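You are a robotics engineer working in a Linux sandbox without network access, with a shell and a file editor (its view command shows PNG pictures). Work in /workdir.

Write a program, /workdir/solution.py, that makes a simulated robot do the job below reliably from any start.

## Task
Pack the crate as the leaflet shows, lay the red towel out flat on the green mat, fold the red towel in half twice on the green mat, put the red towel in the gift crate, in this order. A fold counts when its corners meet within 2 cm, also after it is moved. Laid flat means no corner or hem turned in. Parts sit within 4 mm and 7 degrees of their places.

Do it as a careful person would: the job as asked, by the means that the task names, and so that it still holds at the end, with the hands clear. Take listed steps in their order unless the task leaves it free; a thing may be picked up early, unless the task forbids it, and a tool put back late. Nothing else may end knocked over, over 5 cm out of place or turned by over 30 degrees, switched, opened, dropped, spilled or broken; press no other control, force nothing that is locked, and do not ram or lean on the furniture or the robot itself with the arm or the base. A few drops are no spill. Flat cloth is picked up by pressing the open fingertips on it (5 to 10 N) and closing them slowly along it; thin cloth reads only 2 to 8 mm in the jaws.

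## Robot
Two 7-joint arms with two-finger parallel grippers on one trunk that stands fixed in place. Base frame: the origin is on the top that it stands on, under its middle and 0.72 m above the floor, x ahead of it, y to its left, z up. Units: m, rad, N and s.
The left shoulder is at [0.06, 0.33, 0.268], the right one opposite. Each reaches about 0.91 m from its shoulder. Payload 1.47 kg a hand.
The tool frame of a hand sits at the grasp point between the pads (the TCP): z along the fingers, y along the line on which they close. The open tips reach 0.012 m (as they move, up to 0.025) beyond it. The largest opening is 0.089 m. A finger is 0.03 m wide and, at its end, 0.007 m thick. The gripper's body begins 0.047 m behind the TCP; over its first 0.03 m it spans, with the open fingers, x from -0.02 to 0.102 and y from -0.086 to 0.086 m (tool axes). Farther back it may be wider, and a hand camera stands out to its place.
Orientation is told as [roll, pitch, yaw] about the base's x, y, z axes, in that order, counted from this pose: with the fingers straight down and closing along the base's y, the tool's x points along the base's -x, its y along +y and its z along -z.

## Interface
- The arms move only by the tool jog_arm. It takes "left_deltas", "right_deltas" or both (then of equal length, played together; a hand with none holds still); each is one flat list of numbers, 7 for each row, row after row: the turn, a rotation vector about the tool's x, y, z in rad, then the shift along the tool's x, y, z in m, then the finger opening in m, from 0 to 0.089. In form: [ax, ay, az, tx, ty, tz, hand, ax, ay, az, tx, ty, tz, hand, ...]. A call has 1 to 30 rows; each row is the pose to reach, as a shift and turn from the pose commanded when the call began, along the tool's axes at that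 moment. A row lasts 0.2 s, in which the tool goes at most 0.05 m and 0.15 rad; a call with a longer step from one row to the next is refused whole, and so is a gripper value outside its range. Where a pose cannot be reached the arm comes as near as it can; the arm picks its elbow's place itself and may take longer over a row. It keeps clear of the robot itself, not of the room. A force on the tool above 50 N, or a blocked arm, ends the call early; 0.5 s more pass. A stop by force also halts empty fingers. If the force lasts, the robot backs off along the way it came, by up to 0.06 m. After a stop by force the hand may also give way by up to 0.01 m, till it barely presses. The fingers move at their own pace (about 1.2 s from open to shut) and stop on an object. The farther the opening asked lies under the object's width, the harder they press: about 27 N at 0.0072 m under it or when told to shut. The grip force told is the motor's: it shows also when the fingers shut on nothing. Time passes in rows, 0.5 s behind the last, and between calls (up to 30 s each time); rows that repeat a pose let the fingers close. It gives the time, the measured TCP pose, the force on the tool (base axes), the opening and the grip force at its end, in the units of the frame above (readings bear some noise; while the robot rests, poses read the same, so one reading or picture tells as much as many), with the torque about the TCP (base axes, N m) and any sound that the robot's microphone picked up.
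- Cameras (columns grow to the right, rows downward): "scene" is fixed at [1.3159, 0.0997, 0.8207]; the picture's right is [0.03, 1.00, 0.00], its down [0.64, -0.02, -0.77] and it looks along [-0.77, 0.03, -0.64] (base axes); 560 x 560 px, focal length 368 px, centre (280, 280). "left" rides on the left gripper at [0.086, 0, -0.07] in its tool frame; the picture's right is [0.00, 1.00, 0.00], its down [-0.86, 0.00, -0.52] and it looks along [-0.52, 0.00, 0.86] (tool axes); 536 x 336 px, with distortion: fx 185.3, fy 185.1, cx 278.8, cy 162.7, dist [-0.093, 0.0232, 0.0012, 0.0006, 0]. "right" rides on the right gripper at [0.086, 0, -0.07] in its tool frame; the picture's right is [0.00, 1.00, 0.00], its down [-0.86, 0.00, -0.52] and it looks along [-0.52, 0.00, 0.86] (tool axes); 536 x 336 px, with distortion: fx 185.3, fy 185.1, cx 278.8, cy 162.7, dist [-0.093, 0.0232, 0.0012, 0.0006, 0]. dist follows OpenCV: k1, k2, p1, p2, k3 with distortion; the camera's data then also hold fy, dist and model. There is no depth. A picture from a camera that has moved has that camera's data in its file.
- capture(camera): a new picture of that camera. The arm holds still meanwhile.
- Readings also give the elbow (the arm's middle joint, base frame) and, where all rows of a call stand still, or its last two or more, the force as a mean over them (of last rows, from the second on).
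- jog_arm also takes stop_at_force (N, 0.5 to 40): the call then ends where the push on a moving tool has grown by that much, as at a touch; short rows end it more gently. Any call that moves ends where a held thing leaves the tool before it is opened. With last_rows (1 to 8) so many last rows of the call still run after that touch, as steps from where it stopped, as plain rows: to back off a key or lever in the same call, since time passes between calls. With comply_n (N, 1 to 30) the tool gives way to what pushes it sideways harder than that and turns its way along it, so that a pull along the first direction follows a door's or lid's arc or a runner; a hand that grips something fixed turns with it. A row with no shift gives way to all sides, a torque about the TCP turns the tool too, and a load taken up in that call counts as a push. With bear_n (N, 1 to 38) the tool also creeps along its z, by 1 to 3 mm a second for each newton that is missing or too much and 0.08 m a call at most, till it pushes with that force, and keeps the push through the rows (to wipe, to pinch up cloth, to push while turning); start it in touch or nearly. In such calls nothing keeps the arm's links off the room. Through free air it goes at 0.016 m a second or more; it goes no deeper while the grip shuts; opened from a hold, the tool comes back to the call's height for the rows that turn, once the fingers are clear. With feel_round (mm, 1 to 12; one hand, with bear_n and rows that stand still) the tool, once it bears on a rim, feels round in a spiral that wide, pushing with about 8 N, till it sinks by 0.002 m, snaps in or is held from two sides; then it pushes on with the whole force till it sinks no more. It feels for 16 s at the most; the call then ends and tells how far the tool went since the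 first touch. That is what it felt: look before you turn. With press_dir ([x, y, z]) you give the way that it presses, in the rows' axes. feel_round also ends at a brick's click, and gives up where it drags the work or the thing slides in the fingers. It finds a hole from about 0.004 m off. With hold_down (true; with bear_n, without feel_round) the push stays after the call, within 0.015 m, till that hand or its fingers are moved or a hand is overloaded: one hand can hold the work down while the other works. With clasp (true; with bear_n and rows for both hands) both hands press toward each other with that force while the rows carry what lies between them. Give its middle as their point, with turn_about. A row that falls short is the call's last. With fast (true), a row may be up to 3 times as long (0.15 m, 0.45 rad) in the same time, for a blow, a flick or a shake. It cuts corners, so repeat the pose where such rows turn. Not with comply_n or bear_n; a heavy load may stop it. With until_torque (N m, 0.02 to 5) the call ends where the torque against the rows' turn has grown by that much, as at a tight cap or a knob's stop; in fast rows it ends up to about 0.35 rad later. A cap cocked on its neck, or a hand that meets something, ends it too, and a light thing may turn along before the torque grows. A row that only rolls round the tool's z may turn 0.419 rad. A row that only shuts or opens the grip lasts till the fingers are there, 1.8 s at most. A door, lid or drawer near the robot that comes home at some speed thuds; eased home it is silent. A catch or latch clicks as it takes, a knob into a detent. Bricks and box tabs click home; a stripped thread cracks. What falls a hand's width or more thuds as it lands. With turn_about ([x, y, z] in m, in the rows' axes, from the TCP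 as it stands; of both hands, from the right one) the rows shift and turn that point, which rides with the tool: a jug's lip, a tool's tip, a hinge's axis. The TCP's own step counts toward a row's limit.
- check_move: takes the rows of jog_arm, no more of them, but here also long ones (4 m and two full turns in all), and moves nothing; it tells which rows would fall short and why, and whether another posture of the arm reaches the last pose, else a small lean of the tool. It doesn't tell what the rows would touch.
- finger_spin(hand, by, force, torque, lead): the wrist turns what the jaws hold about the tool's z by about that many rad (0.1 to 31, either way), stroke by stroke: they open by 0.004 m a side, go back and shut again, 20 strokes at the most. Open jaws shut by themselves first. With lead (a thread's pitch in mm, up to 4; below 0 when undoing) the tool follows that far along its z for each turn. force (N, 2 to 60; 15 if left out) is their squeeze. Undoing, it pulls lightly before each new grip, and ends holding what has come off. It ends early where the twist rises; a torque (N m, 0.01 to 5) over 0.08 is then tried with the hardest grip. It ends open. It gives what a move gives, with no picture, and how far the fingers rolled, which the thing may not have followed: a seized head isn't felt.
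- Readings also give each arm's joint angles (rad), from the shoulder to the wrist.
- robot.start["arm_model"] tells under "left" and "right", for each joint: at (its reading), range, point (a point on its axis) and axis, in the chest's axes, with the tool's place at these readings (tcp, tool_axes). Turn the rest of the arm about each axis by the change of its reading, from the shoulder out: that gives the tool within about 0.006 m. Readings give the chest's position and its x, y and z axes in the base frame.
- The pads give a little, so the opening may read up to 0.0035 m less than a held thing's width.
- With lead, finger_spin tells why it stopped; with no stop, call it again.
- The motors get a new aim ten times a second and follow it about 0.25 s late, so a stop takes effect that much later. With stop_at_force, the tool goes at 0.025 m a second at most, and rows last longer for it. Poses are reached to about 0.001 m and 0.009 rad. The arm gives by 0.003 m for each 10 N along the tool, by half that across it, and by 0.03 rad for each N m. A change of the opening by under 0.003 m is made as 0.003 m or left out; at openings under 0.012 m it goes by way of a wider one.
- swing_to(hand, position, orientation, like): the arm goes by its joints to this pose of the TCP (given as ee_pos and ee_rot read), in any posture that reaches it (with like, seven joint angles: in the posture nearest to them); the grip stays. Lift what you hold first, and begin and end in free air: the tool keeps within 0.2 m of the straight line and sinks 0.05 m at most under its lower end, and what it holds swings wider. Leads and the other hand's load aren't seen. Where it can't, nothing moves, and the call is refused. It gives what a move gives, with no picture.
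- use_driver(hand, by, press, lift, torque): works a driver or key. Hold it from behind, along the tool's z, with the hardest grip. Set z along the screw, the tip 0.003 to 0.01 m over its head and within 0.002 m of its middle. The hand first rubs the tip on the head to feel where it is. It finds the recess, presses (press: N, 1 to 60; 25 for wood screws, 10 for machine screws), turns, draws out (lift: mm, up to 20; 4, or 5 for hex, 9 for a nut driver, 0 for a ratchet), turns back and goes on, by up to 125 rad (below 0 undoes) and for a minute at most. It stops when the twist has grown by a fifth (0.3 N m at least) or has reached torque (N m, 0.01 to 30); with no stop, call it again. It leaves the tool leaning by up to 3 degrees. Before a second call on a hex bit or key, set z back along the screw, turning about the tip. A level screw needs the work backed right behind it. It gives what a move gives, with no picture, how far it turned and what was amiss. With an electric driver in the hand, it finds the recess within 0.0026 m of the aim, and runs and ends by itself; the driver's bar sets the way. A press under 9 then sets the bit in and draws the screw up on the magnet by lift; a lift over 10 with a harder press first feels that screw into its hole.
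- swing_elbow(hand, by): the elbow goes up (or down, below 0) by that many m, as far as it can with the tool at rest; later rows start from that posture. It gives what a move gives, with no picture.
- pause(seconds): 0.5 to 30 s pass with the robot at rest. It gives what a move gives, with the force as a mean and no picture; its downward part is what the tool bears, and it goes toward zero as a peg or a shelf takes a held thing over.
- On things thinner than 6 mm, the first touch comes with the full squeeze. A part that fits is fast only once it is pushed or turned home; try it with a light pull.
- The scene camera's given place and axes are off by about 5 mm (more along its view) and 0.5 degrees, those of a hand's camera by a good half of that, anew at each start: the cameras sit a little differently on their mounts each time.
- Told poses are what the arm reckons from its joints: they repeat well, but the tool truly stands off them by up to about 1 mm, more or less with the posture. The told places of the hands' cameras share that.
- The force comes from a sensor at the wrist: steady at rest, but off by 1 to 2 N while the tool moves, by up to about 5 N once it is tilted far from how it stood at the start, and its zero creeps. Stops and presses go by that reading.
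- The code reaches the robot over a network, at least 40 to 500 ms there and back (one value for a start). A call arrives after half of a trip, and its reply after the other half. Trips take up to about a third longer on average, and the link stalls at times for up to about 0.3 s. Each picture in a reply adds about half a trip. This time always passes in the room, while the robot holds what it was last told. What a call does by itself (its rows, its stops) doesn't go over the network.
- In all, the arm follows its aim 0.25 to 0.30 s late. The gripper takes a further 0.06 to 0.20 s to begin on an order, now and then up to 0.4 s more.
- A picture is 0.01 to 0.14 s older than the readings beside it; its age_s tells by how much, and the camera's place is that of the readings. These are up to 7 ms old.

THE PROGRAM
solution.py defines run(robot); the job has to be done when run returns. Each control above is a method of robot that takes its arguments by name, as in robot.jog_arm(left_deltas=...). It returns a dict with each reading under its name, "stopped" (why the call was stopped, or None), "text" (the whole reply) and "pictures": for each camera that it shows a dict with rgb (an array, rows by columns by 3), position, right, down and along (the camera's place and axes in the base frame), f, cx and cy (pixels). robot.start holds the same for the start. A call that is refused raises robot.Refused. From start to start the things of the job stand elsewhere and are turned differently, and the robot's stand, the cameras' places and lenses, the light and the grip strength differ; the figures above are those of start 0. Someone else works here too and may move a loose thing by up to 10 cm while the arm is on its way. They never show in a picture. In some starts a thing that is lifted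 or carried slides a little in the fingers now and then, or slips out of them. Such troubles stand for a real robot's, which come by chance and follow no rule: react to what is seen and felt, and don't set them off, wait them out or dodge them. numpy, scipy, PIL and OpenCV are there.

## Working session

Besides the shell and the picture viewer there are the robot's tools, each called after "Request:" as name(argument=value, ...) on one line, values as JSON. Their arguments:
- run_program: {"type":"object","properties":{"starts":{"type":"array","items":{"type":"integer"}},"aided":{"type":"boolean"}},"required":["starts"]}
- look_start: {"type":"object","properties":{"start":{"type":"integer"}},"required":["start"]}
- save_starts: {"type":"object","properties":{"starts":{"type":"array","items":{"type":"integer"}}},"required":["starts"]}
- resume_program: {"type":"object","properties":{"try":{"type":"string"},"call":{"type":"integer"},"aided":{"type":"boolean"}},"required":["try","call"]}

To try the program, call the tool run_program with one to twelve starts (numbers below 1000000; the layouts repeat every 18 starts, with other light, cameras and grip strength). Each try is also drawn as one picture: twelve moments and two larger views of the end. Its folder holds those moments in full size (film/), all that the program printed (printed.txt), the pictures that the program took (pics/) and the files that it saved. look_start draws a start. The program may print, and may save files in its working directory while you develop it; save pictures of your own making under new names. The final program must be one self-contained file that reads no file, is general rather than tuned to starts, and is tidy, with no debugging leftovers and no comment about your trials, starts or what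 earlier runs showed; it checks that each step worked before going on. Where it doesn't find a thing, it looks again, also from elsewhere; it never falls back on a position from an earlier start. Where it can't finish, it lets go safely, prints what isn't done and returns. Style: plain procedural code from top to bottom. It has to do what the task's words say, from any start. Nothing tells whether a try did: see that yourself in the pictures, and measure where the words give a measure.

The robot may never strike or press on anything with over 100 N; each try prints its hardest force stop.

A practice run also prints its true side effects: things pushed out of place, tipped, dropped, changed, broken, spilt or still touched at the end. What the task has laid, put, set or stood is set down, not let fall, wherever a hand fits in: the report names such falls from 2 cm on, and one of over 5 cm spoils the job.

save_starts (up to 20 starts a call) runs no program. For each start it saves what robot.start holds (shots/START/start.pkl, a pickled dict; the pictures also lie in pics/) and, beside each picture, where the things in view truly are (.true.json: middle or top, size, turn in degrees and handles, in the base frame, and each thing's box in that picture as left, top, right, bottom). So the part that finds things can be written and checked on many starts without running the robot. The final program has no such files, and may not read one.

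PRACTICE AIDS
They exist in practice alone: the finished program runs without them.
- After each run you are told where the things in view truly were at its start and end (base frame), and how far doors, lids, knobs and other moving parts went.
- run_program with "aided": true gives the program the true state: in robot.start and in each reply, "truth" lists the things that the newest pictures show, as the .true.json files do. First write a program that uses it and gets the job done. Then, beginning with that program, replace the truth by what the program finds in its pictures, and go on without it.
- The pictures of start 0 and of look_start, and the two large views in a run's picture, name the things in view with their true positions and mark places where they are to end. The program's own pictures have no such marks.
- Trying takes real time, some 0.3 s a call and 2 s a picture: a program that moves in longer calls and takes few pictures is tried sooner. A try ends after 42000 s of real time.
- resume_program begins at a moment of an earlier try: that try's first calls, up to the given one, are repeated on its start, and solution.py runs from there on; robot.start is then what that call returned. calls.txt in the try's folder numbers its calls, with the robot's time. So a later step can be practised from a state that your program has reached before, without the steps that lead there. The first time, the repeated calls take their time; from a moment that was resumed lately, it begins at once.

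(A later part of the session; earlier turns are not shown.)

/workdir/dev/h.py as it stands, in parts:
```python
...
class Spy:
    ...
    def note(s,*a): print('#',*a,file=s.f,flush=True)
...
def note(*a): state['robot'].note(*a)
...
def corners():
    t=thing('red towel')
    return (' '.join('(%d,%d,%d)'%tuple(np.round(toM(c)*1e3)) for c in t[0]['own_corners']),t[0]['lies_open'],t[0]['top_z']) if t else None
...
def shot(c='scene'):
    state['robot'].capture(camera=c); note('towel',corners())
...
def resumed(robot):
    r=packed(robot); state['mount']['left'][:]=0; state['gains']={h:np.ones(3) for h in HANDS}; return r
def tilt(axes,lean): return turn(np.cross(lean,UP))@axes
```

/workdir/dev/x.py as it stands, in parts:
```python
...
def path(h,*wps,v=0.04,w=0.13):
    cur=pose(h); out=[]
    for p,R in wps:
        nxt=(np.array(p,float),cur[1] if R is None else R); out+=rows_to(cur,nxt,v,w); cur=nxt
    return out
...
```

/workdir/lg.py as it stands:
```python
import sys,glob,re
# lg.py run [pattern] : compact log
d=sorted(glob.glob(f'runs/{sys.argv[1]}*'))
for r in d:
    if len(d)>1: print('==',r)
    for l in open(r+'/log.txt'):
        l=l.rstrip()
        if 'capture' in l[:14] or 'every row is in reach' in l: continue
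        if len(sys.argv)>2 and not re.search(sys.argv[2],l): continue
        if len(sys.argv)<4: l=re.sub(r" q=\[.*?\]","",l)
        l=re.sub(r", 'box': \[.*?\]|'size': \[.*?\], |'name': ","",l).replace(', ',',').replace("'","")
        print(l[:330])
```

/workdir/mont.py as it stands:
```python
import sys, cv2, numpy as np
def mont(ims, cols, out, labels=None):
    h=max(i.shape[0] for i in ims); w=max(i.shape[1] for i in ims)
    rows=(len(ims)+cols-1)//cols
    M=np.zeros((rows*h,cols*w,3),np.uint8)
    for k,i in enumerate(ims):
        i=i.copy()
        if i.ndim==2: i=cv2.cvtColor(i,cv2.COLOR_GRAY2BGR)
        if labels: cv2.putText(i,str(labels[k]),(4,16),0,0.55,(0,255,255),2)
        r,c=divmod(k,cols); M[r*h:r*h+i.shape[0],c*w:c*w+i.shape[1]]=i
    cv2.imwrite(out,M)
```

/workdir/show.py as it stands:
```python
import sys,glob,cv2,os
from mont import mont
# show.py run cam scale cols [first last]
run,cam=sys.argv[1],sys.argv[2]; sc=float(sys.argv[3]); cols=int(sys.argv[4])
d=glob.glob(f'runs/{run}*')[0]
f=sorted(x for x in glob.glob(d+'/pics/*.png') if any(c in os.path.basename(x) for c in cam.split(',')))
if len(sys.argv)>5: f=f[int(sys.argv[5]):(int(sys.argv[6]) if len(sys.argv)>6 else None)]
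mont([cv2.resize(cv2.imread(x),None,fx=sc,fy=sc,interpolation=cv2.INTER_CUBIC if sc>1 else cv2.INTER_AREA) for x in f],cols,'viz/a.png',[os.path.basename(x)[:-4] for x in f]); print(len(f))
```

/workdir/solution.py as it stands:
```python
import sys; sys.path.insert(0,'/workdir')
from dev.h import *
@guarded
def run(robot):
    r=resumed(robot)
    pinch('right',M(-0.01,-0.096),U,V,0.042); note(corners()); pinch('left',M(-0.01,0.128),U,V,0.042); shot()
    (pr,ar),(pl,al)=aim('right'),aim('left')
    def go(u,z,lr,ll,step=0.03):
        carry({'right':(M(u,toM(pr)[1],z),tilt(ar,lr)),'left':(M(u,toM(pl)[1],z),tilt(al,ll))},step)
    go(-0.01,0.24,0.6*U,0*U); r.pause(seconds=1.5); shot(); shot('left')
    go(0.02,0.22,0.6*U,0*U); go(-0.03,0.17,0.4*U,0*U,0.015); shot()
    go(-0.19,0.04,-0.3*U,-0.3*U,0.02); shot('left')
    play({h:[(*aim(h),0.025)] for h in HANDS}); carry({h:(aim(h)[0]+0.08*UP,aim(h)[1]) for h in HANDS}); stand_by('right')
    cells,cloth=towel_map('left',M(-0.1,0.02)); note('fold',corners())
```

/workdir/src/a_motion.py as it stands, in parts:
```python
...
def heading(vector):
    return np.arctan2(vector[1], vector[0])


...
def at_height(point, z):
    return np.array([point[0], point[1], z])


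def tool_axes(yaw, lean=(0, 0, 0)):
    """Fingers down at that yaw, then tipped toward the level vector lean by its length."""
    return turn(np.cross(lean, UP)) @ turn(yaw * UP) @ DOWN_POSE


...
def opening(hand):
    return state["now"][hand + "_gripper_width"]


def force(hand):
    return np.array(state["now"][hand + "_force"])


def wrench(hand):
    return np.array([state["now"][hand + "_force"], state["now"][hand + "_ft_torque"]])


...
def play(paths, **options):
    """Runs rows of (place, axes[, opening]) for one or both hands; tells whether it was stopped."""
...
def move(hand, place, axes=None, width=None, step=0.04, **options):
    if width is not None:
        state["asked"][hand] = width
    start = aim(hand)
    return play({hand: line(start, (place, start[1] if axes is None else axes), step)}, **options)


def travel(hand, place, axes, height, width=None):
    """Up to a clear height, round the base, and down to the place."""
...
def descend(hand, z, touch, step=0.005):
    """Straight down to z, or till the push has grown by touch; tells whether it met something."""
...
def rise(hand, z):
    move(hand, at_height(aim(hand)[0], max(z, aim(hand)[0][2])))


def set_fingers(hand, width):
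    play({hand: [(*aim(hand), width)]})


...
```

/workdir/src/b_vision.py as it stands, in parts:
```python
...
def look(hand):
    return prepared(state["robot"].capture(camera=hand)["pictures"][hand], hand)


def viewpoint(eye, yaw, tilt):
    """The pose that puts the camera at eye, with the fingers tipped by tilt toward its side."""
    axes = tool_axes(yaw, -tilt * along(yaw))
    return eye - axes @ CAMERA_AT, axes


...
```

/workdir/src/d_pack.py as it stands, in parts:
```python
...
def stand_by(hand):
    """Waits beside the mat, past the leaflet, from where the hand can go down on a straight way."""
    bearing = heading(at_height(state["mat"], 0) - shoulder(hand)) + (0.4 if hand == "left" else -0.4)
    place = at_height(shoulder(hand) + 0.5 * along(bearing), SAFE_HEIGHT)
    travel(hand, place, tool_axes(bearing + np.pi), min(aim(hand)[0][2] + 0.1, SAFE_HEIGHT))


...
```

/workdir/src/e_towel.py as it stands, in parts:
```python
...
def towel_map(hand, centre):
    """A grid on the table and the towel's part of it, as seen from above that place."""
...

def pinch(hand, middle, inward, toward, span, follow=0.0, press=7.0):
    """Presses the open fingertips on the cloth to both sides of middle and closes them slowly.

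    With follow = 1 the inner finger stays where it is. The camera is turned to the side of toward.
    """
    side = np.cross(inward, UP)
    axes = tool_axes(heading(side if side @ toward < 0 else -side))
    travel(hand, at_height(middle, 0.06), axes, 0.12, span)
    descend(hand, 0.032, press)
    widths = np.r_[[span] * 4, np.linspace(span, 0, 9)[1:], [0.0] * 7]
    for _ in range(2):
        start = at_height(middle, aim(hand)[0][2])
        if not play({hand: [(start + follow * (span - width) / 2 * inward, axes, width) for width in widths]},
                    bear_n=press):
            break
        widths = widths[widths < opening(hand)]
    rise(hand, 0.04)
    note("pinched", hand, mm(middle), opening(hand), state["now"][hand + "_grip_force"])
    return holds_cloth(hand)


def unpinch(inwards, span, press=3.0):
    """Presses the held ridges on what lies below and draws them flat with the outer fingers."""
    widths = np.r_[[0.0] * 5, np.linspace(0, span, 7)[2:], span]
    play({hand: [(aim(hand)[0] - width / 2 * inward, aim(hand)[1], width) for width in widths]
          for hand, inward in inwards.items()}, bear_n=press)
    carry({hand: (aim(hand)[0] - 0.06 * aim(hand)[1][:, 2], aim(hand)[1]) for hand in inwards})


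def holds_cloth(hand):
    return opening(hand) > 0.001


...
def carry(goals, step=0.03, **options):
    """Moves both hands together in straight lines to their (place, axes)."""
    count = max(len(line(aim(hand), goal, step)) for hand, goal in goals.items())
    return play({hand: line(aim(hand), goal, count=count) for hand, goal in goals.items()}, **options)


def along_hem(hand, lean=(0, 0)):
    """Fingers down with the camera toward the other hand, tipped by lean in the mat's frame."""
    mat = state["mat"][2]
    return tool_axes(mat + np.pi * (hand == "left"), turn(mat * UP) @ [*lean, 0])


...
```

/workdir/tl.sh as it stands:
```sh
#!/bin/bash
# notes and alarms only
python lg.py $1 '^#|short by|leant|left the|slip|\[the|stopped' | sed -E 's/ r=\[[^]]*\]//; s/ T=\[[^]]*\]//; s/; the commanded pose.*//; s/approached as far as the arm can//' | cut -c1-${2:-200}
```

View /workdir/viz/a.png

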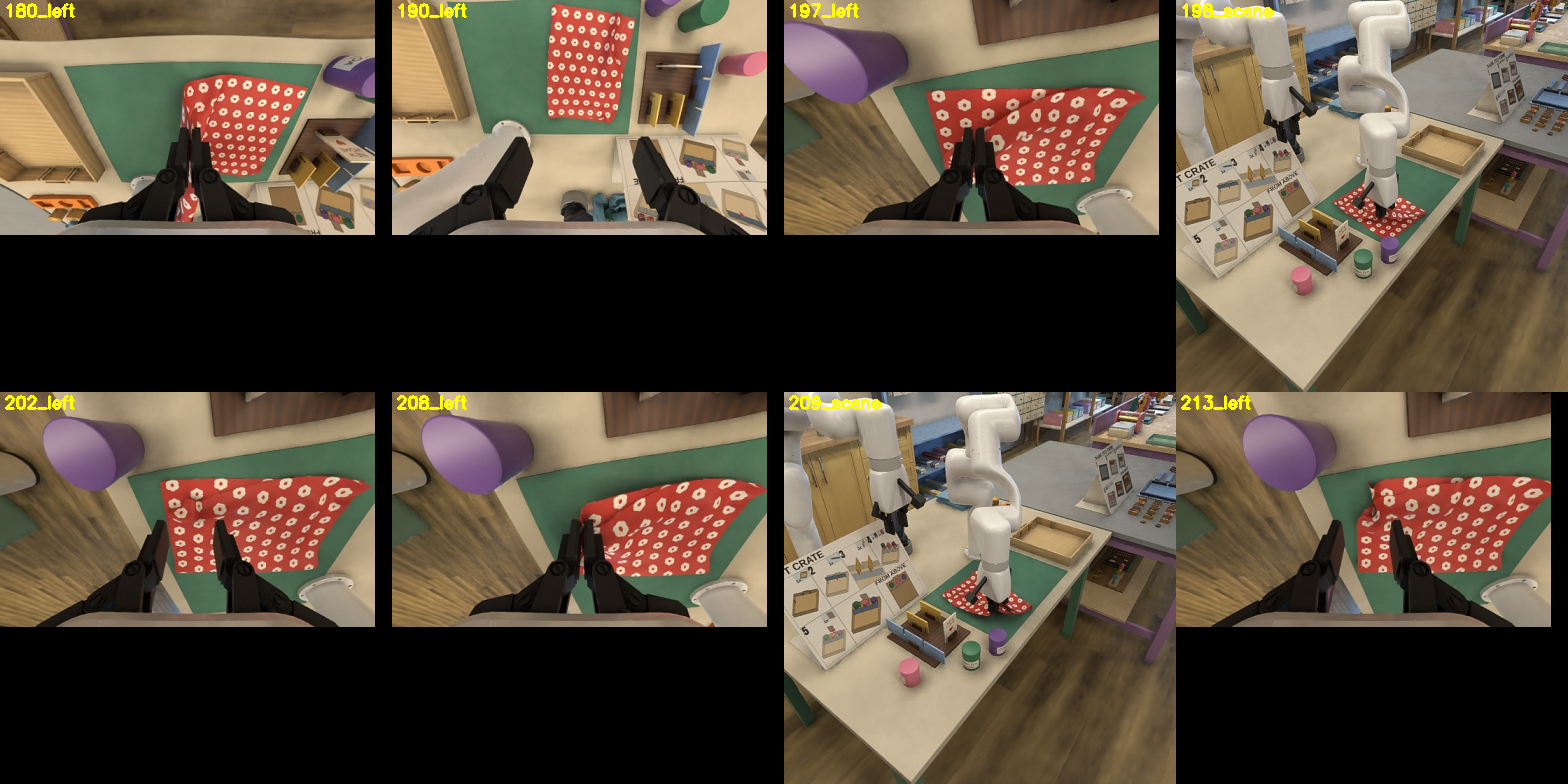

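```bash
cd /workdir && sed -i "s/    pinch('right',M(-0.01,-0.096),U,V,0.042); note(corners()); pinch('left',M(-0.01,0.128),U,V,0.042); shot()/    pinch('left',M(-0.01,0.128),U,V,0.042); pinch('right',M(-0.01,-0.096),U,V,0.042); shot()/" solution.py && rm viz/a.png
```

```text
(no output)
```

Request:
resume_program(try="037_start4", call=120, aided=true)

```text
start 4: the program ran to its end; ended at 313 s after 25 calls; force stops 0; side effects: none; picture: runs/042_start4/film.png
truly, at the start (base frame, m): long divider middle [0.544, 0.056, 0.031], turned -135.0 degrees; short divider middle [0.47, 0.067, 0.031], turned -135.0 degrees; short divider middle [0.428, 0.11, 0.031], turned -135.0 degrees; greeting board middle [0.527, 0.166, 0.049], turned 135.0 degrees; tea tin middle [0.633, 0.214, 0.035], turned 68.0 degrees; candle tin middle [0.66, 0.045, 0.031], turned -8.0 degrees; cocoa tin middle [0.594, 0.297, 0.033], turned 142.0 degrees; red towel middle [0.341, 0.31, 0.024], its own corners [[0.371, 0.285, 0.006], [0.25, 0.334, 0.004], [0.396, 0.256, 0.041], [0.481, 0.24, 0.004]], 23% lying open; green mat top [0.29, 0.368, 0.003], turned 135.0 degrees; gift crate top [0.064, 0.686, 0.005], turned 135.0 degrees; gift crate leaflet middle [0.378, -0.112, 0.133], turned 135.0 degrees
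truly, at the end (base frame, m): long divider middle [0.544, 0.056, 0.031], turned -135.0 degrees; short divider middle [0.47, 0.067, 0.031], turned -135.0 degrees; short divider middle [0.428, 0.11, 0.031], turned -135.0 degrees; greeting board middle [0.527, 0.166, 0.049], turned 135.0 degrees; tea tin middle [0.633, 0.214, 0.035], turned 68.0 degrees; candle tin middle [0.66, 0.045, 0.031], turned -8.0 degrees; cocoa tin middle [0.594, 0.297, 0.033], turned 142.0 degrees; red towel middle [0.389, 0.305, 0.005], its own corners [[0.424, 0.468, 0.005], [0.429, 0.466, 0.004], [0.224, 0.276, 0.004], [0.235, 0.278, 0.026]], 51% lying open; green mat top [0.29, 0.368, 0.003], turned 135.0 degrees; gift crate top [0.064, 0.686, 0.005], turned 135.0 degrees; gift crate leaflet middle [0.378, -0.112, 0.133], turned 135.0 degrees
```

```bash
cd /workdir && ./tl.sh 042; python show.py 042 left,right,scene 0.7 3 1
```

```text
# pinched left (-10,128,0) 0.0023 28.4
# pinched right (-10,-96,0) 0.0023 28.0
# towel ((168,163,1) (-191,160,1) (-190,-118,6) (164,-106,19),0.91,0.026)
# towel ((-11,152,30) (-17,156,30) (-12,-118,36) (35,-106,45),0.07,0.23)
# towel ((-11,152,30) (-17,156,30) (-12,-118,36) (37,-106,45),0.07,0.23)
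# towel ((30,156,2) (24,160,1) (23,-118,1) (33,-114,15),0.18,0.161)
# towel ((-24,165,2) (-29,168,1) (-18,-112,1) (-25,-103,22),0.48,0.033)
# fold ((-24,165,2) (-29,168,1) (-18,-112,1) (-25,-103,23),0.51,0.026)
6
```

View /workdir/viz/a.png

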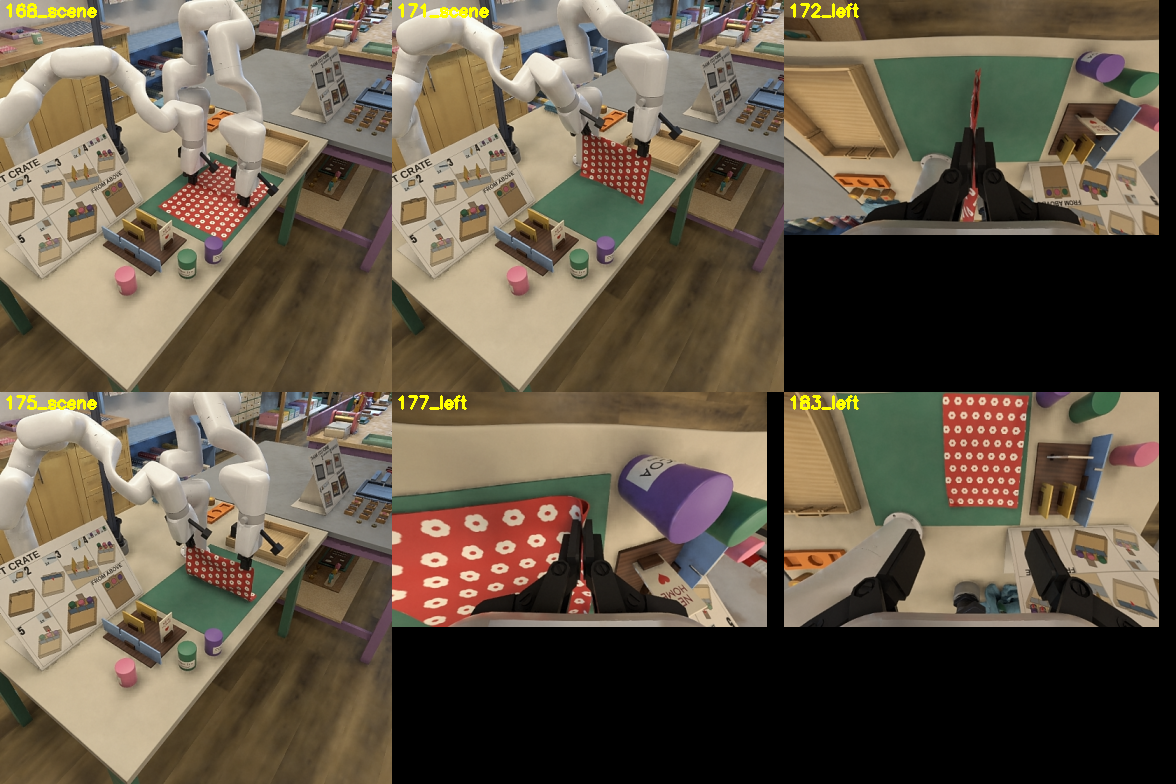

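```bash
cd /workdir && tail -1 runs/042_start4/calls.txt; ls -l --time-style=full-iso runs/025_start*/log.txt | awk '{print $7,$9}'; cat > solution.py <<'E'
import sys; sys.path.insert(0,'/workdir')
from dev.h import *
@guarded
def run(robot):
    r=resumed(robot)
    v=0.027
    pinch('left',M(-0.022-0.011,v),-U,V,0.05,1); shot('left'); pinch('right',M(-0.2,v),V,-U,0.042); shot()
    (pr,ar),(pl,al)=aim('right'),aim('left')
    def go(v,z,lean,step=0.03):
        carry({'right':(M(toM(pr)[0],v,z),tilt(ar,lean)),'left':(M(toM(pl)[0],v,z+0.01),tilt(al,lean))},step)
    go(v,0.12,0*V); go(-0.1,0.19,0*V); r.pause(seconds=1.5); shot(); shot('left')
    go(-0.1,0.165,0*V); go(-0.06,0.125,0.2*V,0.015); shot()
    go(0.04,0.04,0.5*V,0.02); shot('left')
    play({h:[(*aim(h),0.03)] for h in HANDS}); carry({h:(aim(h)[0]-0.08*aim(h)[1][:,2],aim(h)[1]) for h in HANDS}); stand_by('right')
    cells,cloth=towel_map('left',M(-0.1,0.0)); note('fold',corners())
    travel('left',*viewpoint(M(-0.1,-0.02,0.2),rad(-45),0.35),0.12,OPEN); shot('left')
E
```

```text
145 312.4 s capture
11:31:09.148641887 runs/025_start1/log.txt
11:33:00.833797737 runs/025_start2/log.txt
11:28:34.797701194 runs/025_start3/log.txt
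11:28:45.180635815 runs/025_start4/log.txt
11:34:11.379941786 runs/025_start5/log.txt
11:29:16.716385566 runs/025_start6/log.txt
```

Request:
resume_program(try="042_start4", call=145, aided=true)

```text
start 4: the program ran to its end; ended at 369 s after 28 calls; force stops 0; side effects: none; picture: runs/043_start4/film.png
truly, at the start (base frame, m): long divider middle [0.544, 0.056, 0.031], turned -135.0 degrees; short divider middle [0.47, 0.067, 0.031], turned -135.0 degrees; short divider middle [0.428, 0.11, 0.031], turned -135.0 degrees; greeting board middle [0.527, 0.166, 0.049], turned 135.0 degrees; tea tin middle [0.633, 0.214, 0.035], turned 68.0 degrees; candle tin middle [0.66, 0.045, 0.031], turned -8.0 degrees; cocoa tin middle [0.594, 0.297, 0.033], turned 142.0 degrees; red towel middle [0.341, 0.31, 0.024], its own corners [[0.371, 0.285, 0.006], [0.25, 0.334, 0.004], [0.396, 0.256, 0.041], [0.481, 0.24, 0.004]], 23% lying open; green mat top [0.29, 0.368, 0.003], turned 135.0 degrees; gift crate top [0.064, 0.686, 0.005], turned 135.0 degrees; gift crate leaflet middle [0.378, -0.112, 0.133], turned 135.0 degrees
truly, at the end (base frame, m): long divider middle [0.544, 0.056, 0.031], turned -135.0 degrees; short divider middle [0.47, 0.067, 0.031], turned -135.0 degrees; short divider middle [0.428, 0.11, 0.031], turned -135.0 degrees; greeting board middle [0.527, 0.166, 0.049], turned 135.0 degrees; tea tin middle [0.633, 0.214, 0.035], turned 68.0 degrees; candle tin middle [0.66, 0.045, 0.031], turned -8.0 degrees; cocoa tin middle [0.594, 0.297, 0.033], turned 142.0 degrees; red towel middle [0.386, 0.287, 0.012], its own corners [[0.307, 0.375, 0.007], [0.277, 0.253, 0.004], [0.269, 0.308, 0.004], [0.284, 0.309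, 0.031]], 30% lying open; green mat top [0.29, 0.368, 0.003], turned 135.0 degrees; gift crate top [0.064, 0.686, 0.005], turned 135.0 degrees; gift crate leaflet middle [0.378, -0.112, 0.133], turned 135.0 degrees
```

```bash
cd /workdir && rm -f viz/a.png; ./tl.sh 043; python show.py 043 left,right,scene 0.7 4 1
```

```text
# pinched left (-33,27,0) 0.0026 8.4
# towel ((-21,154,2) (-26,158,1) (-14,-88,1) (-22,-84,24),0.47,0.033)
# pinched right (-200,27,0) 0.0063 4.2
# towel ((-27,154,3) (-27,158,1) (-21,-90,1) (-32,-88,24),0.44,0.039)
# towel ((-7,-65,91) (-48,-106,19) (-34,-171,88) (-41,-187,108),0.15,0.194)
# towel ((-8,-66,91) (-48,-103,19) (-34,-171,88) (-41,-187,108),0.15,0.194)
# towel ((-9,-25,31) (-49,-103,1) (-40,-122,16) (-42,-136,35),0.17,0.131)
# towel ((-7,17,2) (-72,-91,1) (-28,-57,1) (-39,-45,30),0.26,0.053)
# fold ((-7,17,4) (-72,-91,1) (-28,-57,1) (-37,-46,28),0.3,0.033)
# towel ((-7,17,4) (-72,-91,1) (-28,-57,1) (-37,-46,28),0.3,0.033)
8
```

View /workdir/viz/a.png

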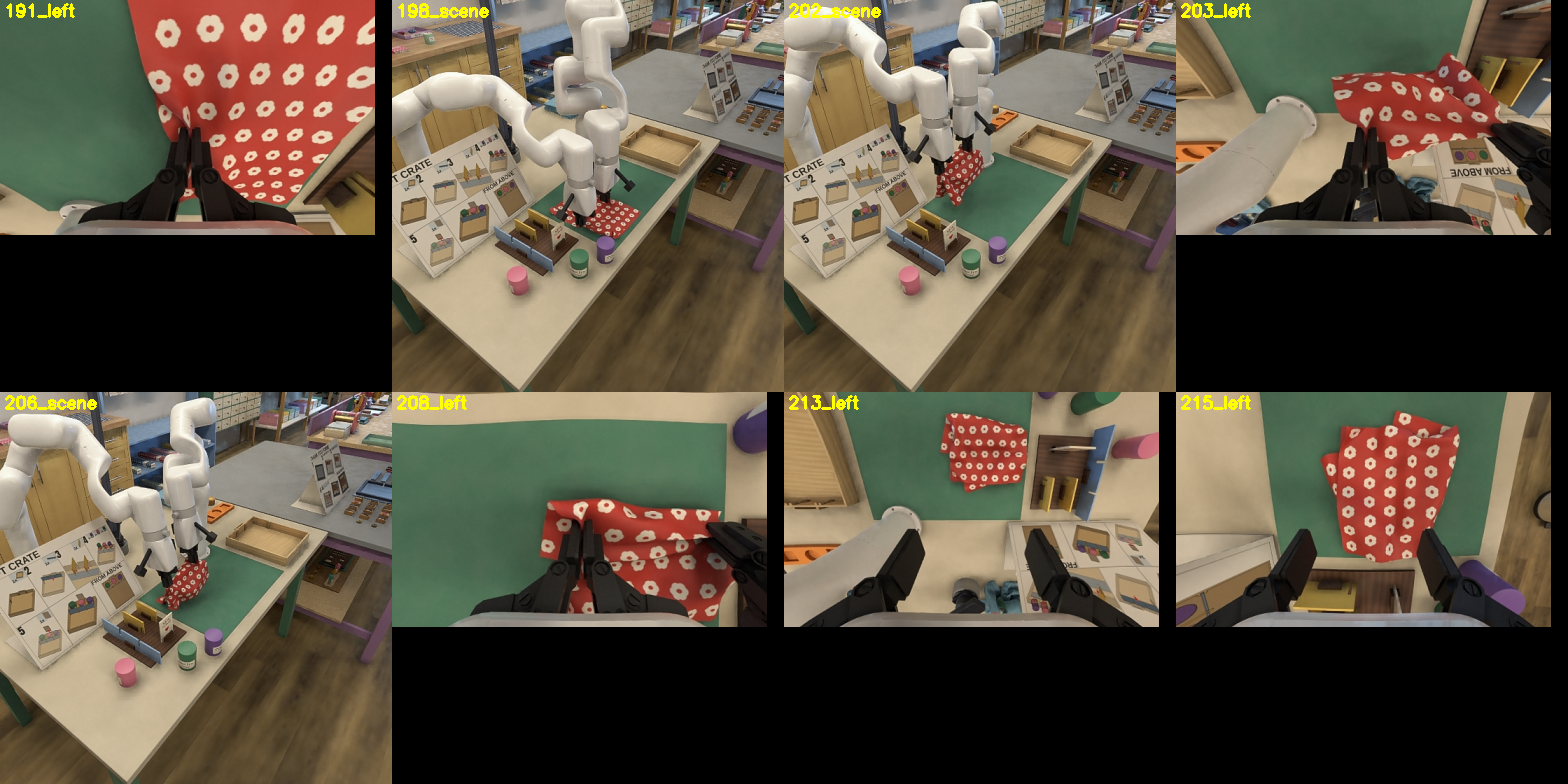

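```bash
cd /workdir && python lg.py 043 'jog' | sed -E 's/ r=\[[^]]*\]//; s/ T=\[[^]]*\]//' | sed -n '3,16p' | cut -c1-150; python lg.py 039 'jog.* l ' | sed -E 's/ r=\[[^]]*\]//; s/ T=\[[^]]*\]//' | sed -n '3,7p' | cut -c1-150;  python lg.py 040 'jog.* l ' | sed -E 's/ r=\[[^]]*\]//; s/ T=\[[^]]*\]//' | tail -7 | cut -c1-150
```

```text
3 jog_a t=321.4 (13) l n=19 p=[0.35,0.3465,0.0298] F=[0.7,0.9,2.3] w=0.0026 g=8.2 {bear_n: 7.0}
4 jog_a t=322.4 (3) l n=1 p=[0.3492,0.3467,0.0383] F=[0.3,0.5,0.0] w=0.0026 g=8.4
6 jog_a t=326.6 (11) r n=15 p=[0.4507,0.2472,0.0602] F=[0.0,0.2,0.6] w=0.0416 g=0.0
8 jog_a t=330.4 (8) r n=6 p=[0.4507,0.2467,0.0312] F=[0.0,0.0,0.4] w=0.0416 g=0.0 {stop_at_force: 7.0}
9 jog_a t=341.2 (56) r n=19 p=[0.4505,0.2457,0.0309] F=[-1.4,-1.1,7.2] w=0.0089 g=11.8 {bear_n: 7.0}
10 jog_a t=342.1 (7) r n=1 p=[0.4504,0.2455,0.0362] F=[-1.1,1.0,1.5] w=0.0063 g=4.2
12 jog_a t=344.1 (9) l n=4 p=[0.3493,0.3461,0.1318] F=[0.3,0.1,-0.1] w=0.0026 g=8.8
12 jog_a t=344.1 (9) r n=4 p=[0.4508,0.2444,0.1182] F=[-0.3,0.3,0.0] w=0.002 g=27.5
13 jog_a t=346.1 (12) l n=5 p=[0.2599,0.2569,0.2018] F=[0.9,0.1,0.1] w=0.0026 g=8.5
13 jog_a t=346.1 (12) r n=5 p=[0.3614,0.1545,0.1894] F=[-0.3,0.8,0.1] w=0.002 g=28.3
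17 jog_a t=350.4 (6) l n=1 p=[0.2604,0.257,0.177] F=[0.7,0.4,0.2] w=0.0026 g=8.5
17 jog_a t=350.4 (6) r n=1 p=[0.3615,0.1551,0.1653] F=[-0.2,0.5,0.3] w=0.002 g=27.8
18 jog_a t=352.0 (6) l n=4 p=[0.2882,0.2847,0.1368] F=[0.5,0.3,0.1] w=0.0026 g=7.9
18 jog_a t=352.0 (6) r n=4 p=[0.3895,0.1843,0.1256] F=[0.0,0.1,0.0] w=0.002 g=27.3
3 jog_a t=271.8 (11) l n=15 p=[0.4895,0.3516,0.0288] F=[3.1,-3.8,7.3] w=0.0026 g=12.8 {bear_n: 7.0}
4 jog_a t=272.8 (4) l n=1 p=[0.4851,0.3537,0.0398] F=[0.3,0.3,-0.2] w=0.0026 g=13.6
12 jog_a t=287.4 (10) l n=8 p=[0.4501,0.3902,0.25] F=[0.0,0.3,0.4] w=0.0026 g=13.3
13 jog_a t=289.8 (9) l n=7 p=[0.5403,0.3017,0.3895] F=[0.3,0.4,0.2] w=0.0026 g=13.1
16 jog_a t=294.6 (8) l n=6 p=[0.5225,0.3193,0.3455] F=[0.2,0.1,0.1] w=0.0026 g=13.2
23 jog_a t=340.4 (3) l n=6 p=[0.5105,0.3202,0.032] F=[0.6,0.5,0.2] w=0.0515 g=0.0 {stop_at_force: 7.0}
24 jog_a t=345.1 (14) l n=19 p=[0.4929,0.3069,0.0294] F=[1.9,3.0,6.9] w=0.0036 g=5.3 {bear_n: 7.0}
25 jog_a t=346.1 (3) l n=1 p=[0.4898,0.3053,0.041] F=[0.5,0.4,0.0] w=0.0036 g=6.2
26 jog_a t=347.4 (4) l n=2 p=[0.4899,0.3053,0.0872] F=[0.1,0.3,-0.5] w=0.0036 g=6.5
29 jog_a t=349.4 (6) l n=2 p=[0.4896,0.3057,0.0321] F=[0.6,0.1,0.4] w=0.0036 g=5.8
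30 jog_a t=352.4 (11) l n=11 p=[0.5067,0.3176,0.0313] F=[0.5,0.3,0.3] w=0.0422 g=0.6 {bear_n: 3.0}
31 jog_a t=353.8 (3) l n=3 p=[0.5063,0.3172,0.0918] F=[0.4,0.6,-0.2] w=0.0422 g=0.1
```

```bash
cd /workdir && python - <<'E'
s=open('src/e_towel.py').read()
a=s.index('def pinch('); b=s.index('def unpinch')
s=s[:a]+'''def pinch(hand, middle, inward, toward, span, scoop=0.0, press=7.0):
    """Presses the open fingertips on the cloth to both sides of middle and closes them slowly.

    With scoop, the hand leans by that much so that the outer finger runs on the mat and sweeps a
    hem up against the inner one, which stays in place. The camera is on the side of toward.
    """
    side = np.cross(inward, UP)
    axes = tool_axes(heading(side if side @ toward < 0 else -side), scoop * inward)
    middle = middle - 0.022 * scoop * inward
    travel(hand, at_height(middle, 0.06), axes, 0.12, span)
    descend(hand, 0.034, press)
    widths = np.r_[[span] * 4, np.linspace(span, 0.012, 6)[1:], [0.0] * 5]
    for _ in range(2):
        start = at_height(middle, aim(hand)[0][2])
        rows = [(start + (scoop > 0) * (span - width) / 2 * inward, axes, width) for width in widths]
        if not play({hand: rows}, bear_n=press):
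            break
        widths = widths[widths < opening(hand)]
    rise(hand, 0.04)
    note("pinched", hand, mm(middle), opening(hand), state["now"][hand + "_grip_force"])
    return holds_cloth(hand)


'''+s[b:]
open('src/e_towel.py','w').write(s)
E
cat > solution.py <<'E'
import sys; sys.path.insert(0,'/workdir')
from dev.h import *
@guarded
def run(robot):
    r=resumed(robot)
    u=-0.122; near=-0.112; far=0.166; d=0.032; span=0.046
    pinch('left',M(u,near+d-span/2),V,-U,span,0.09); shot('left')
    a=along_hem('left')
    move('left',M(u,-0.04,0.11),tilt(a,-0.2*V),step=0.02); shot()
    move('left',M(u,0.05,0.125),tilt(a,-0.6*V),step=0.02); shot()
    move('left',M(u,far-d-0.01,0.07),tilt(a,-0.8*V),step=0.02); shot('left')
    move('left',M(u,far-d+0.018,0.04),tilt(a,-0.7*V),step=0.01); shot('left')
    set_fingers('left',0.025); move('left',aim('left')[0]-0.07*aim('left')[1][:,2],step=0.015); shot('left')
    cells,cloth=towel_map('left',M(-0.1,0.1)); note('fold',corners())
    travel('left',*viewpoint(M(-0.1,0.08,0.2),rad(-45),0.35),0.12,OPEN); shot('left')
E
```

```text
(no output)
```

Request:
resume_program(try="042_start4", call=145, aided=true)

```text
start 4: the program ran to its end; ended at 345 s after 20 calls; force stops 0; side effects: none; picture: runs/044_start4/film.png
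truly, at the start (base frame, m): long divider middle [0.544, 0.056, 0.031], turned -135.0 degrees; short divider middle [0.47, 0.067, 0.031], turned -135.0 degrees; short divider middle [0.428, 0.11, 0.031], turned -135.0 degrees; greeting board middle [0.527, 0.166, 0.049], turned 135.0 degrees; tea tin middle [0.633, 0.214, 0.035], turned 68.0 degrees; candle tin middle [0.66, 0.045, 0.031], turned -8.0 degrees; cocoa tin middle [0.594, 0.297, 0.033], turned 142.0 degrees; red towel middle [0.341, 0.31, 0.024], its own corners [[0.371, 0.285, 0.006], [0.25, 0.334, 0.004], [0.396, 0.256, 0.041], [0.481, 0.24, 0.004]], 23% lying open; green mat top [0.29, 0.368, 0.003], turned 135.0 degrees; gift crate top [0.064, 0.686, 0.005], turned 135.0 degrees; gift crate leaflet middle [0.378, -0.112, 0.133], turned 135.0 degrees
truly, at the end (base frame, m): long divider middle [0.544, 0.056, 0.031], turned -135.0 degrees; short divider middle [0.47, 0.067, 0.031], turned -135.0 degrees; short divider middle [0.428, 0.11, 0.031], turned -135.0 degrees; greeting board middle [0.527, 0.166, 0.049], turned 135.0 degrees; tea tin middle [0.633, 0.214, 0.035], turned 68.0 degrees; candle tin middle [0.66, 0.045, 0.031], turned -8.0 degrees; cocoa tin middle [0.594, 0.297, 0.033], turned 142.0 degrees; red towel middle [0.417, 0.344, 0.009], its own corners [[0.424, 0.468, 0.005], [0.429, 0.466, 0.004], [0.254, 0.341, 0.005], [0.405, 0.353, 0.021]], 35% lying open; green mat top [0.29, 0.368, 0.003], turned 135.0 degrees; gift crate top [0.064, 0.686, 0.005], turned 135.0 degrees; gift crate leaflet middle [0.378, -0.112, 0.133], turned 135.0 degrees
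```

```bash
cd /workdir && rm -f viz/a.png; ./tl.sh 044; python show.py 044 left,right,scene 0.7 4 1
```

```text
# pinched left (-122,-105,0) 0.0026 6.4
# towel ((-24,165,2) (-29,168,1) (-25,-112,1) (-30,-105,17),0.49,0.032)
# towel ((-24,165,2) (-29,168,1) (-25,-112,1) (-78,-79,31),0.47,0.105)
# towel ((-24,165,2) (-29,168,1) (-25,-112,1) (-78,-4,54),0.41,0.121)
# towel ((-24,165,2) (-29,168,1) (3,-49,3) (-95,57,16),0.36,0.07)
# towel ((-24,165,2) (-29,168,1) (8,-42,6) (-91,72,14),0.34,0.048)
# towel ((-24,165,2) (-29,168,1) (6,-45,2) (-92,71,18),0.35,0.036)
# fold ((-24,165,2) (-29,168,1) (6,-45,2) (-92,71,18),0.35,0.036)
# towel ((-24,165,2) (-29,168,1) (6,-45,2) (-92,71,18),0.35,0.036)
8
```

View /workdir/viz/a.png

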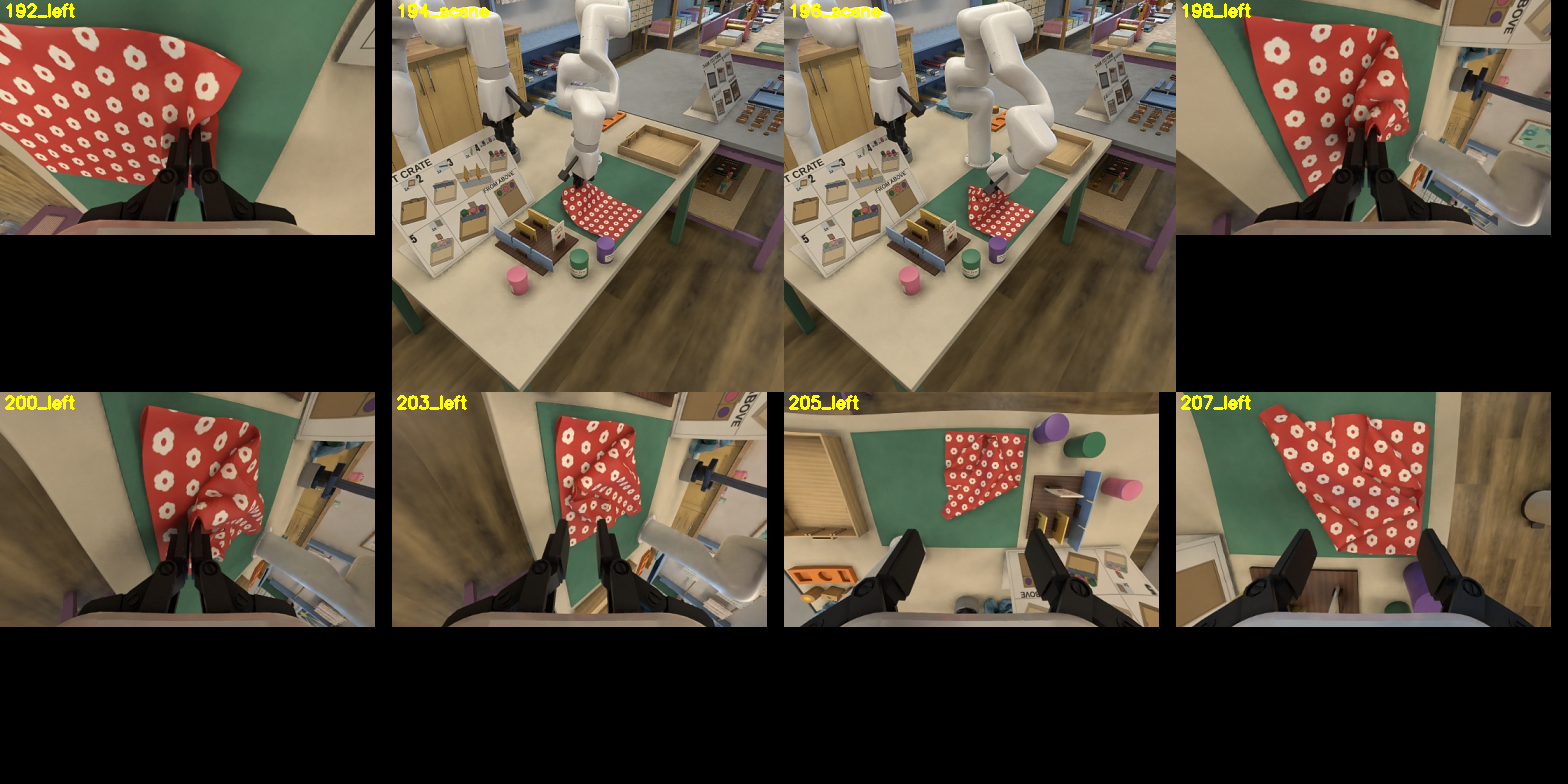

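```bash
cd /workdir && cat > solution.py <<'E'
import sys; sys.path.insert(0,'/workdir')
from dev.h import *
def trial(name,edge,inw,toward,path,press):
    # path: (outer, inner, lean) positions measured inward from the edge
    side=np.cross(inw,UP); yaw=heading(side if side@toward<0 else -side)
    def row(o,i,l,z): return (at_height(edge+((o+i)/2-0.022*l)*inw,z),tool_axes(yaw,l*inw),i-o)
    p=row(*path[0],0.06); travel('left',p[0],p[1],0.1,p[2]); descend('left',0.034,7)
    z=aim('left')[0][2]; play({'left':[row(*path[0],z)]*4},bear_n=press,hold_down=True)
    T=lambda: np.round([force('left')[2],1e3*(wrench('left')[1]@np.cross(inw,UP))/max(force('left')[2],1),aim('left')[0][2]*1e3],1)
    out=[T()]
    for a,b in zip(path,path[1:]):
        z=aim('left')[0][2]; rows=[row(*(np.array(a)+(np.array(b)-a)*k/5),z) for k in range(1,6)]
        play({'left':rows+rows[-1:]*2},bear_n=press,hold_down=True); out.append(T())
    play({'left':[(*aim('left'),0.0)]*4},bear_n=press); rise('left',0.06); set_fingers('left',0.0)
    note(name,opening('left'),state['now']['left_grip_force'],*out); look('left')
    move('left',at_height(aim('left')[0],0.036)); unpinch({'left':inw},0.04,5.0); look('left')
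@guarded
def run(robot):
    r=resumed(robot)
    trial('A flat',M(-0.024,0.12),-U,V,[(-0.012,0.036,0),(0.006,0.036,0),(0.024,0.036,0)],10)
    trial('C expose',M(-0.021,0.02),-U,V,[(-0.012,0.036,0.035),(0.01,0.058,0.035),(0.026,0.038,0.05)],10)
    trial('B lean',M(-0.14,-0.11),V,-U,[(-0.012,0.036,0.05),(0.006,0.036,0.05),(0.024,0.036,0.05)],10)
    trial('D sched',M(-0.14,0.166),-V,-U,[(-0.012,0.036,0.06),(0.006,0.036,0.08),(0.024,0.036,0.16)],10)
E
```

```text
(no output)
```

Request:
resume_program(try="042_start4", call=145, aided=true)

```text
start 4: the program ran to its end; ended at 409 s after 52 calls; force stops 1, the hardest at 58 N; side effects: none; picture: runs/045_start4/film.png
truly, at the start (base frame, m): long divider middle [0.544, 0.056, 0.031], turned -135.0 degrees; short divider middle [0.47, 0.067, 0.031], turned -135.0 degrees; short divider middle [0.428, 0.11, 0.031], turned -135.0 degrees; greeting board middle [0.527, 0.166, 0.049], turned 135.0 degrees; tea tin middle [0.633, 0.214, 0.035], turned 68.0 degrees; candle tin middle [0.66, 0.045, 0.031], turned -8.0 degrees; cocoa tin middle [0.594, 0.297, 0.033], turned 142.0 degrees; red towel middle [0.341, 0.31, 0.024], its own corners [[0.371, 0.285, 0.006], [0.25, 0.334, 0.004], [0.396, 0.256, 0.041], [0.481, 0.24, 0.004]], 23% lying open; green mat top [0.29, 0.368, 0.003], turned 135.0 degrees; gift crate top [0.064, 0.686, 0.005], turned 135.0 degrees; gift crate leaflet middle [0.378, -0.112, 0.133], turned 135.0 degrees
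truly, at the end (base frame, m): long divider middle [0.544, 0.056, 0.031], turned -135.0 degrees; short divider middle [0.47, 0.067, 0.031], turned -135.0 degrees; short divider middle [0.428, 0.11, 0.031], turned -135.0 degrees; greeting board middle [0.527, 0.166, 0.049], turned 135.0 degrees; tea tin middle [0.633, 0.214, 0.035], turned 68.0 degrees; candle tin middle [0.66, 0.045, 0.031], turned -8.0 degrees; cocoa tin middle [0.594, 0.297, 0.033], turned 142.0 degrees; red towel middle [0.383, 0.308, 0.007], its own corners [[0.428, 0.467, 0.004], [0.429, 0.463, 0.004], [0.226, 0.274, 0.004], [0.236, 0.282, 0.027]], 47% lying open; green mat top [0.29, 0.368, 0.003], turned 135.0 degrees; gift crate top [0.064, 0.686, 0.005], turned 135.0 degrees; gift crate leaflet middle [0.378, -0.112, 0.133], turned 135.0 degrees
```

```bash
cd /workdir && rm -f viz/a.png; ./tl.sh 045; python show.py 045 left 0.7 4 1
```

```text
# A flat 0.0026 12.4 [ 9.9 28.6 26.2] [ 9.4 23.3 29.4] [ 8.6  5.8 29.5]
# C expose 0.0092 27.7 [ 13.7 -13.9  26.6] [  8.8 -27.3  26.6] [ 8.3 17.9 28.7]
32 jog_a t=373.8 (17) l n=4 p=[0.3318,0.2145,0.0296] F=[-0.2,0.4,3.2] w=0.0036 g=3.7 {bear_n: 10} [stops so far: 1,the hardest at 58 N,stopped in row 1 (left hand): the force on the tool passed its li
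# B lean 0.0036 3.1 [ 13.2 -28.4  26.7] [  9.2 -30.   28.4] [ 11.5 -11.1  28.6]
# D sched 0.002 28.3 [11.5 38.1 25.1] [ 8.2 -9.5 28.1] [  8.7 -10.6  29. ]
8
```

View /workdir/viz/a.png

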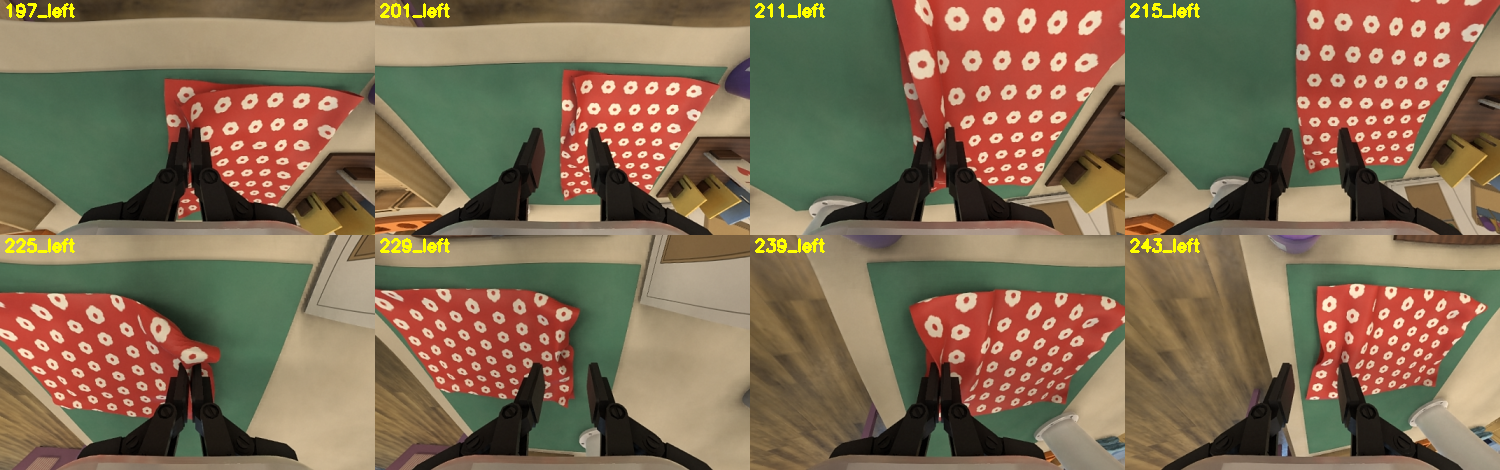

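```bash
cd /workdir && python - <<'E'
s=open('src/e_towel.py').read()
s=s.replace("np.linspace(span, 0.012, 6)[1:], [0.0] * 5]","np.linspace(span, 0, 9)[1:], [0.0] * 3]")
open('src/e_towel.py','w').write(s)
E
cat > solution.py <<'E'
import sys; sys.path.insert(0,'/workdir')
from dev.h import *
def both(hand,edge,inw,span=0.042,press=7):
    yaw=heading(inw)
    def row(c,l,z,w=span): return (at_height(edge+(c-0.022*l)*inw,z),tool_axes(yaw,l*inw),w)
    p=row(0,-0.08,0.06); travel(hand,p[0],p[1],0.12,span); descend(hand,0.034,7); z=aim(hand)[0][2]
    rows=[row(0,-0.08,z)]*5+[row(c,-0.08,z) for c in np.linspace(0,0.023,6)[1:]]+[row(0.023,l,z) for l in np.linspace(-0.08,0.12,5)]+[row(0.023,0.12,z)]*2
    rows+=[row(0.023,0.12,z,w) for w in np.r_[np.linspace(span,0,9)[1:],0,0,0]]
    play({hand:rows},bear_n=press); rise(hand,0.04); note('both',opening(hand),state['now'][hand+'_grip_force'])
@guarded
def run(robot):
    r=resumed(robot)
    v=0.027
    both('left',M(-0.022,v),-U); shot('left'); pinch('right',M(-0.211,v),V,-U,0.042); shot()
    (pr,ar),(pl,al)=aim('right'),aim('left')
    def go(v,z,lean,step=0.03):
        carry({'right':(M(toM(pr)[0],v,z),tilt(ar,lean)),'left':(M(toM(pl)[0],v,z),tilt(al,lean))},step)
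    go(v,0.12,0*V); go(-0.07,0.19,0*V); r.pause(seconds=1.5); shot(); shot('left')
    go(-0.08,0.16,0*V); go(-0.04,0.115,0.2*V,0.015); shot()
    go(0.06,0.04,0.5*V,0.02); shot('left')
    play({h:[(*aim(h),0.03)] for h in HANDS}); carry({h:(aim(h)[0]+0.08*UP,aim(h)[1]) for h in HANDS}); stand_by('right')
    cells,cloth=towel_map('left',M(-0.1,0.0)); note('fold',corners())
    travel('left',*viewpoint(M(-0.1,0.02,0.2),rad(-45),0.35),0.12,OPEN); shot('left')
E
```

```text
(no output)
```

Request:
resume_program(try="042_start4", call=145, aided=true)

```text
start 4: the program ran to its end; ended at 378 s after 29 calls; force stops 0; side effects: none; picture: runs/046_start4/film.png
truly, at the start (base frame, m): long divider middle [0.544, 0.056, 0.031], turned -135.0 degrees; short divider middle [0.47, 0.067, 0.031], turned -135.0 degrees; short divider middle [0.428, 0.11, 0.031], turned -135.0 degrees; greeting board middle [0.527, 0.166, 0.049], turned 135.0 degrees; tea tin middle [0.633, 0.214, 0.035], turned 68.0 degrees; candle tin middle [0.66, 0.045, 0.031], turned -8.0 degrees; cocoa tin middle [0.594, 0.297, 0.033], turned 142.0 degrees; red towel middle [0.341, 0.31, 0.024], its own corners [[0.371, 0.285, 0.006], [0.25, 0.334, 0.004], [0.396, 0.256, 0.041], [0.481, 0.24, 0.004]], 23% lying open; green mat top [0.29, 0.368, 0.003], turned 135.0 degrees; gift crate top [0.064, 0.686, 0.005], turned 135.0 degrees; gift crate leaflet middle [0.378, -0.112, 0.133], turned 135.0 degrees
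truly, at the end (base frame, m): long divider middle [0.544, 0.056, 0.031], turned -135.0 degrees; short divider middle [0.47, 0.067, 0.031], turned -135.0 degrees; short divider middle [0.428, 0.11, 0.031], turned -135.0 degrees; greeting board middle [0.527, 0.166, 0.049], turned 135.0 degrees; tea tin middle [0.633, 0.214, 0.035], turned 68.0 degrees; candle tin middle [0.66, 0.045, 0.031], turned -8.0 degrees; cocoa tin middle [0.594, 0.297, 0.033], turned 142.0 degrees; red towel middle [0.391, 0.256, 0.013], its own corners [[0.286, 0.317, 0.005], [0.437, 0.273, 0.004], [0.292, 0.244, 0.004], [0.279, 0.304, 0.02]], 30% lying open; green mat top [0.29, 0.368, 0.003], turned 135.0 degrees; gift crate top [0.064, 0.686, 0.005], turned 135.0 degrees; gift crate leaflet middle [0.378, -0.112, 0.133], turned 135.0 degrees
```

```bash
cd /workdir && rm -f viz/a.png; ./tl.sh 046; python show.py 046 left,scene 0.7 4 1
```

```text
# both 0.0023 28.4
# towel ((-22,144,2) (-28,165,1) (-17,-106,1) (-28,-81,23),0.5,0.031)
# pinched right (-211,27,0) 0.002 27.8
# towel ((-25,144,2) (-28,165,1) (-28,-110,1) (-38,-83,22),0.47,0.041)
# towel ((-36,-64,43) (-171,37,1) (-90,-87,1) (-42,-100,51),0.18,0.181)
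# towel ((-36,-64,43) (-171,37,1) (-90,-87,1) (-42,-100,51),0.18,0.181)
# towel ((-37,-67,2) (-172,37,1) (-89,-86,1) (-40,-105,6),0.22,0.109)
20 jog_a t=360.3 (9) l n=7 p=[0.3461,0.3653,0.0595] F=[0.4,0.5,0.1] w=0.0023 g=27.4  ["left hand out of reach,: row 6 (row 6: the arm would meet the robots body; short by 0.01 m and 0.017 rad)"]
20 jog_a t=360.3 (9) r n=7 p=[0.4701,0.2516,0.0519] F=[0.0,0.0,0.4] w=0.002 g=27.9  ["left hand out of reach,: row 6 (row 6: the arm would meet the robots body; short by 0.01 m and 0.017 rad)"]
# towel ((-33,-39,3) (-172,37,1) (-90,-87,1) (-40,-52,16),0.28,0.051)
# fold ((-33,-39,2) (-171,37,1) (-89,-86,1) (-37,-53,17),0.3,0.039)
# towel ((-33,-39,2) (-171,37,1) (-89,-86,1) (-37,-53,17),0.3,0.039)
8
```

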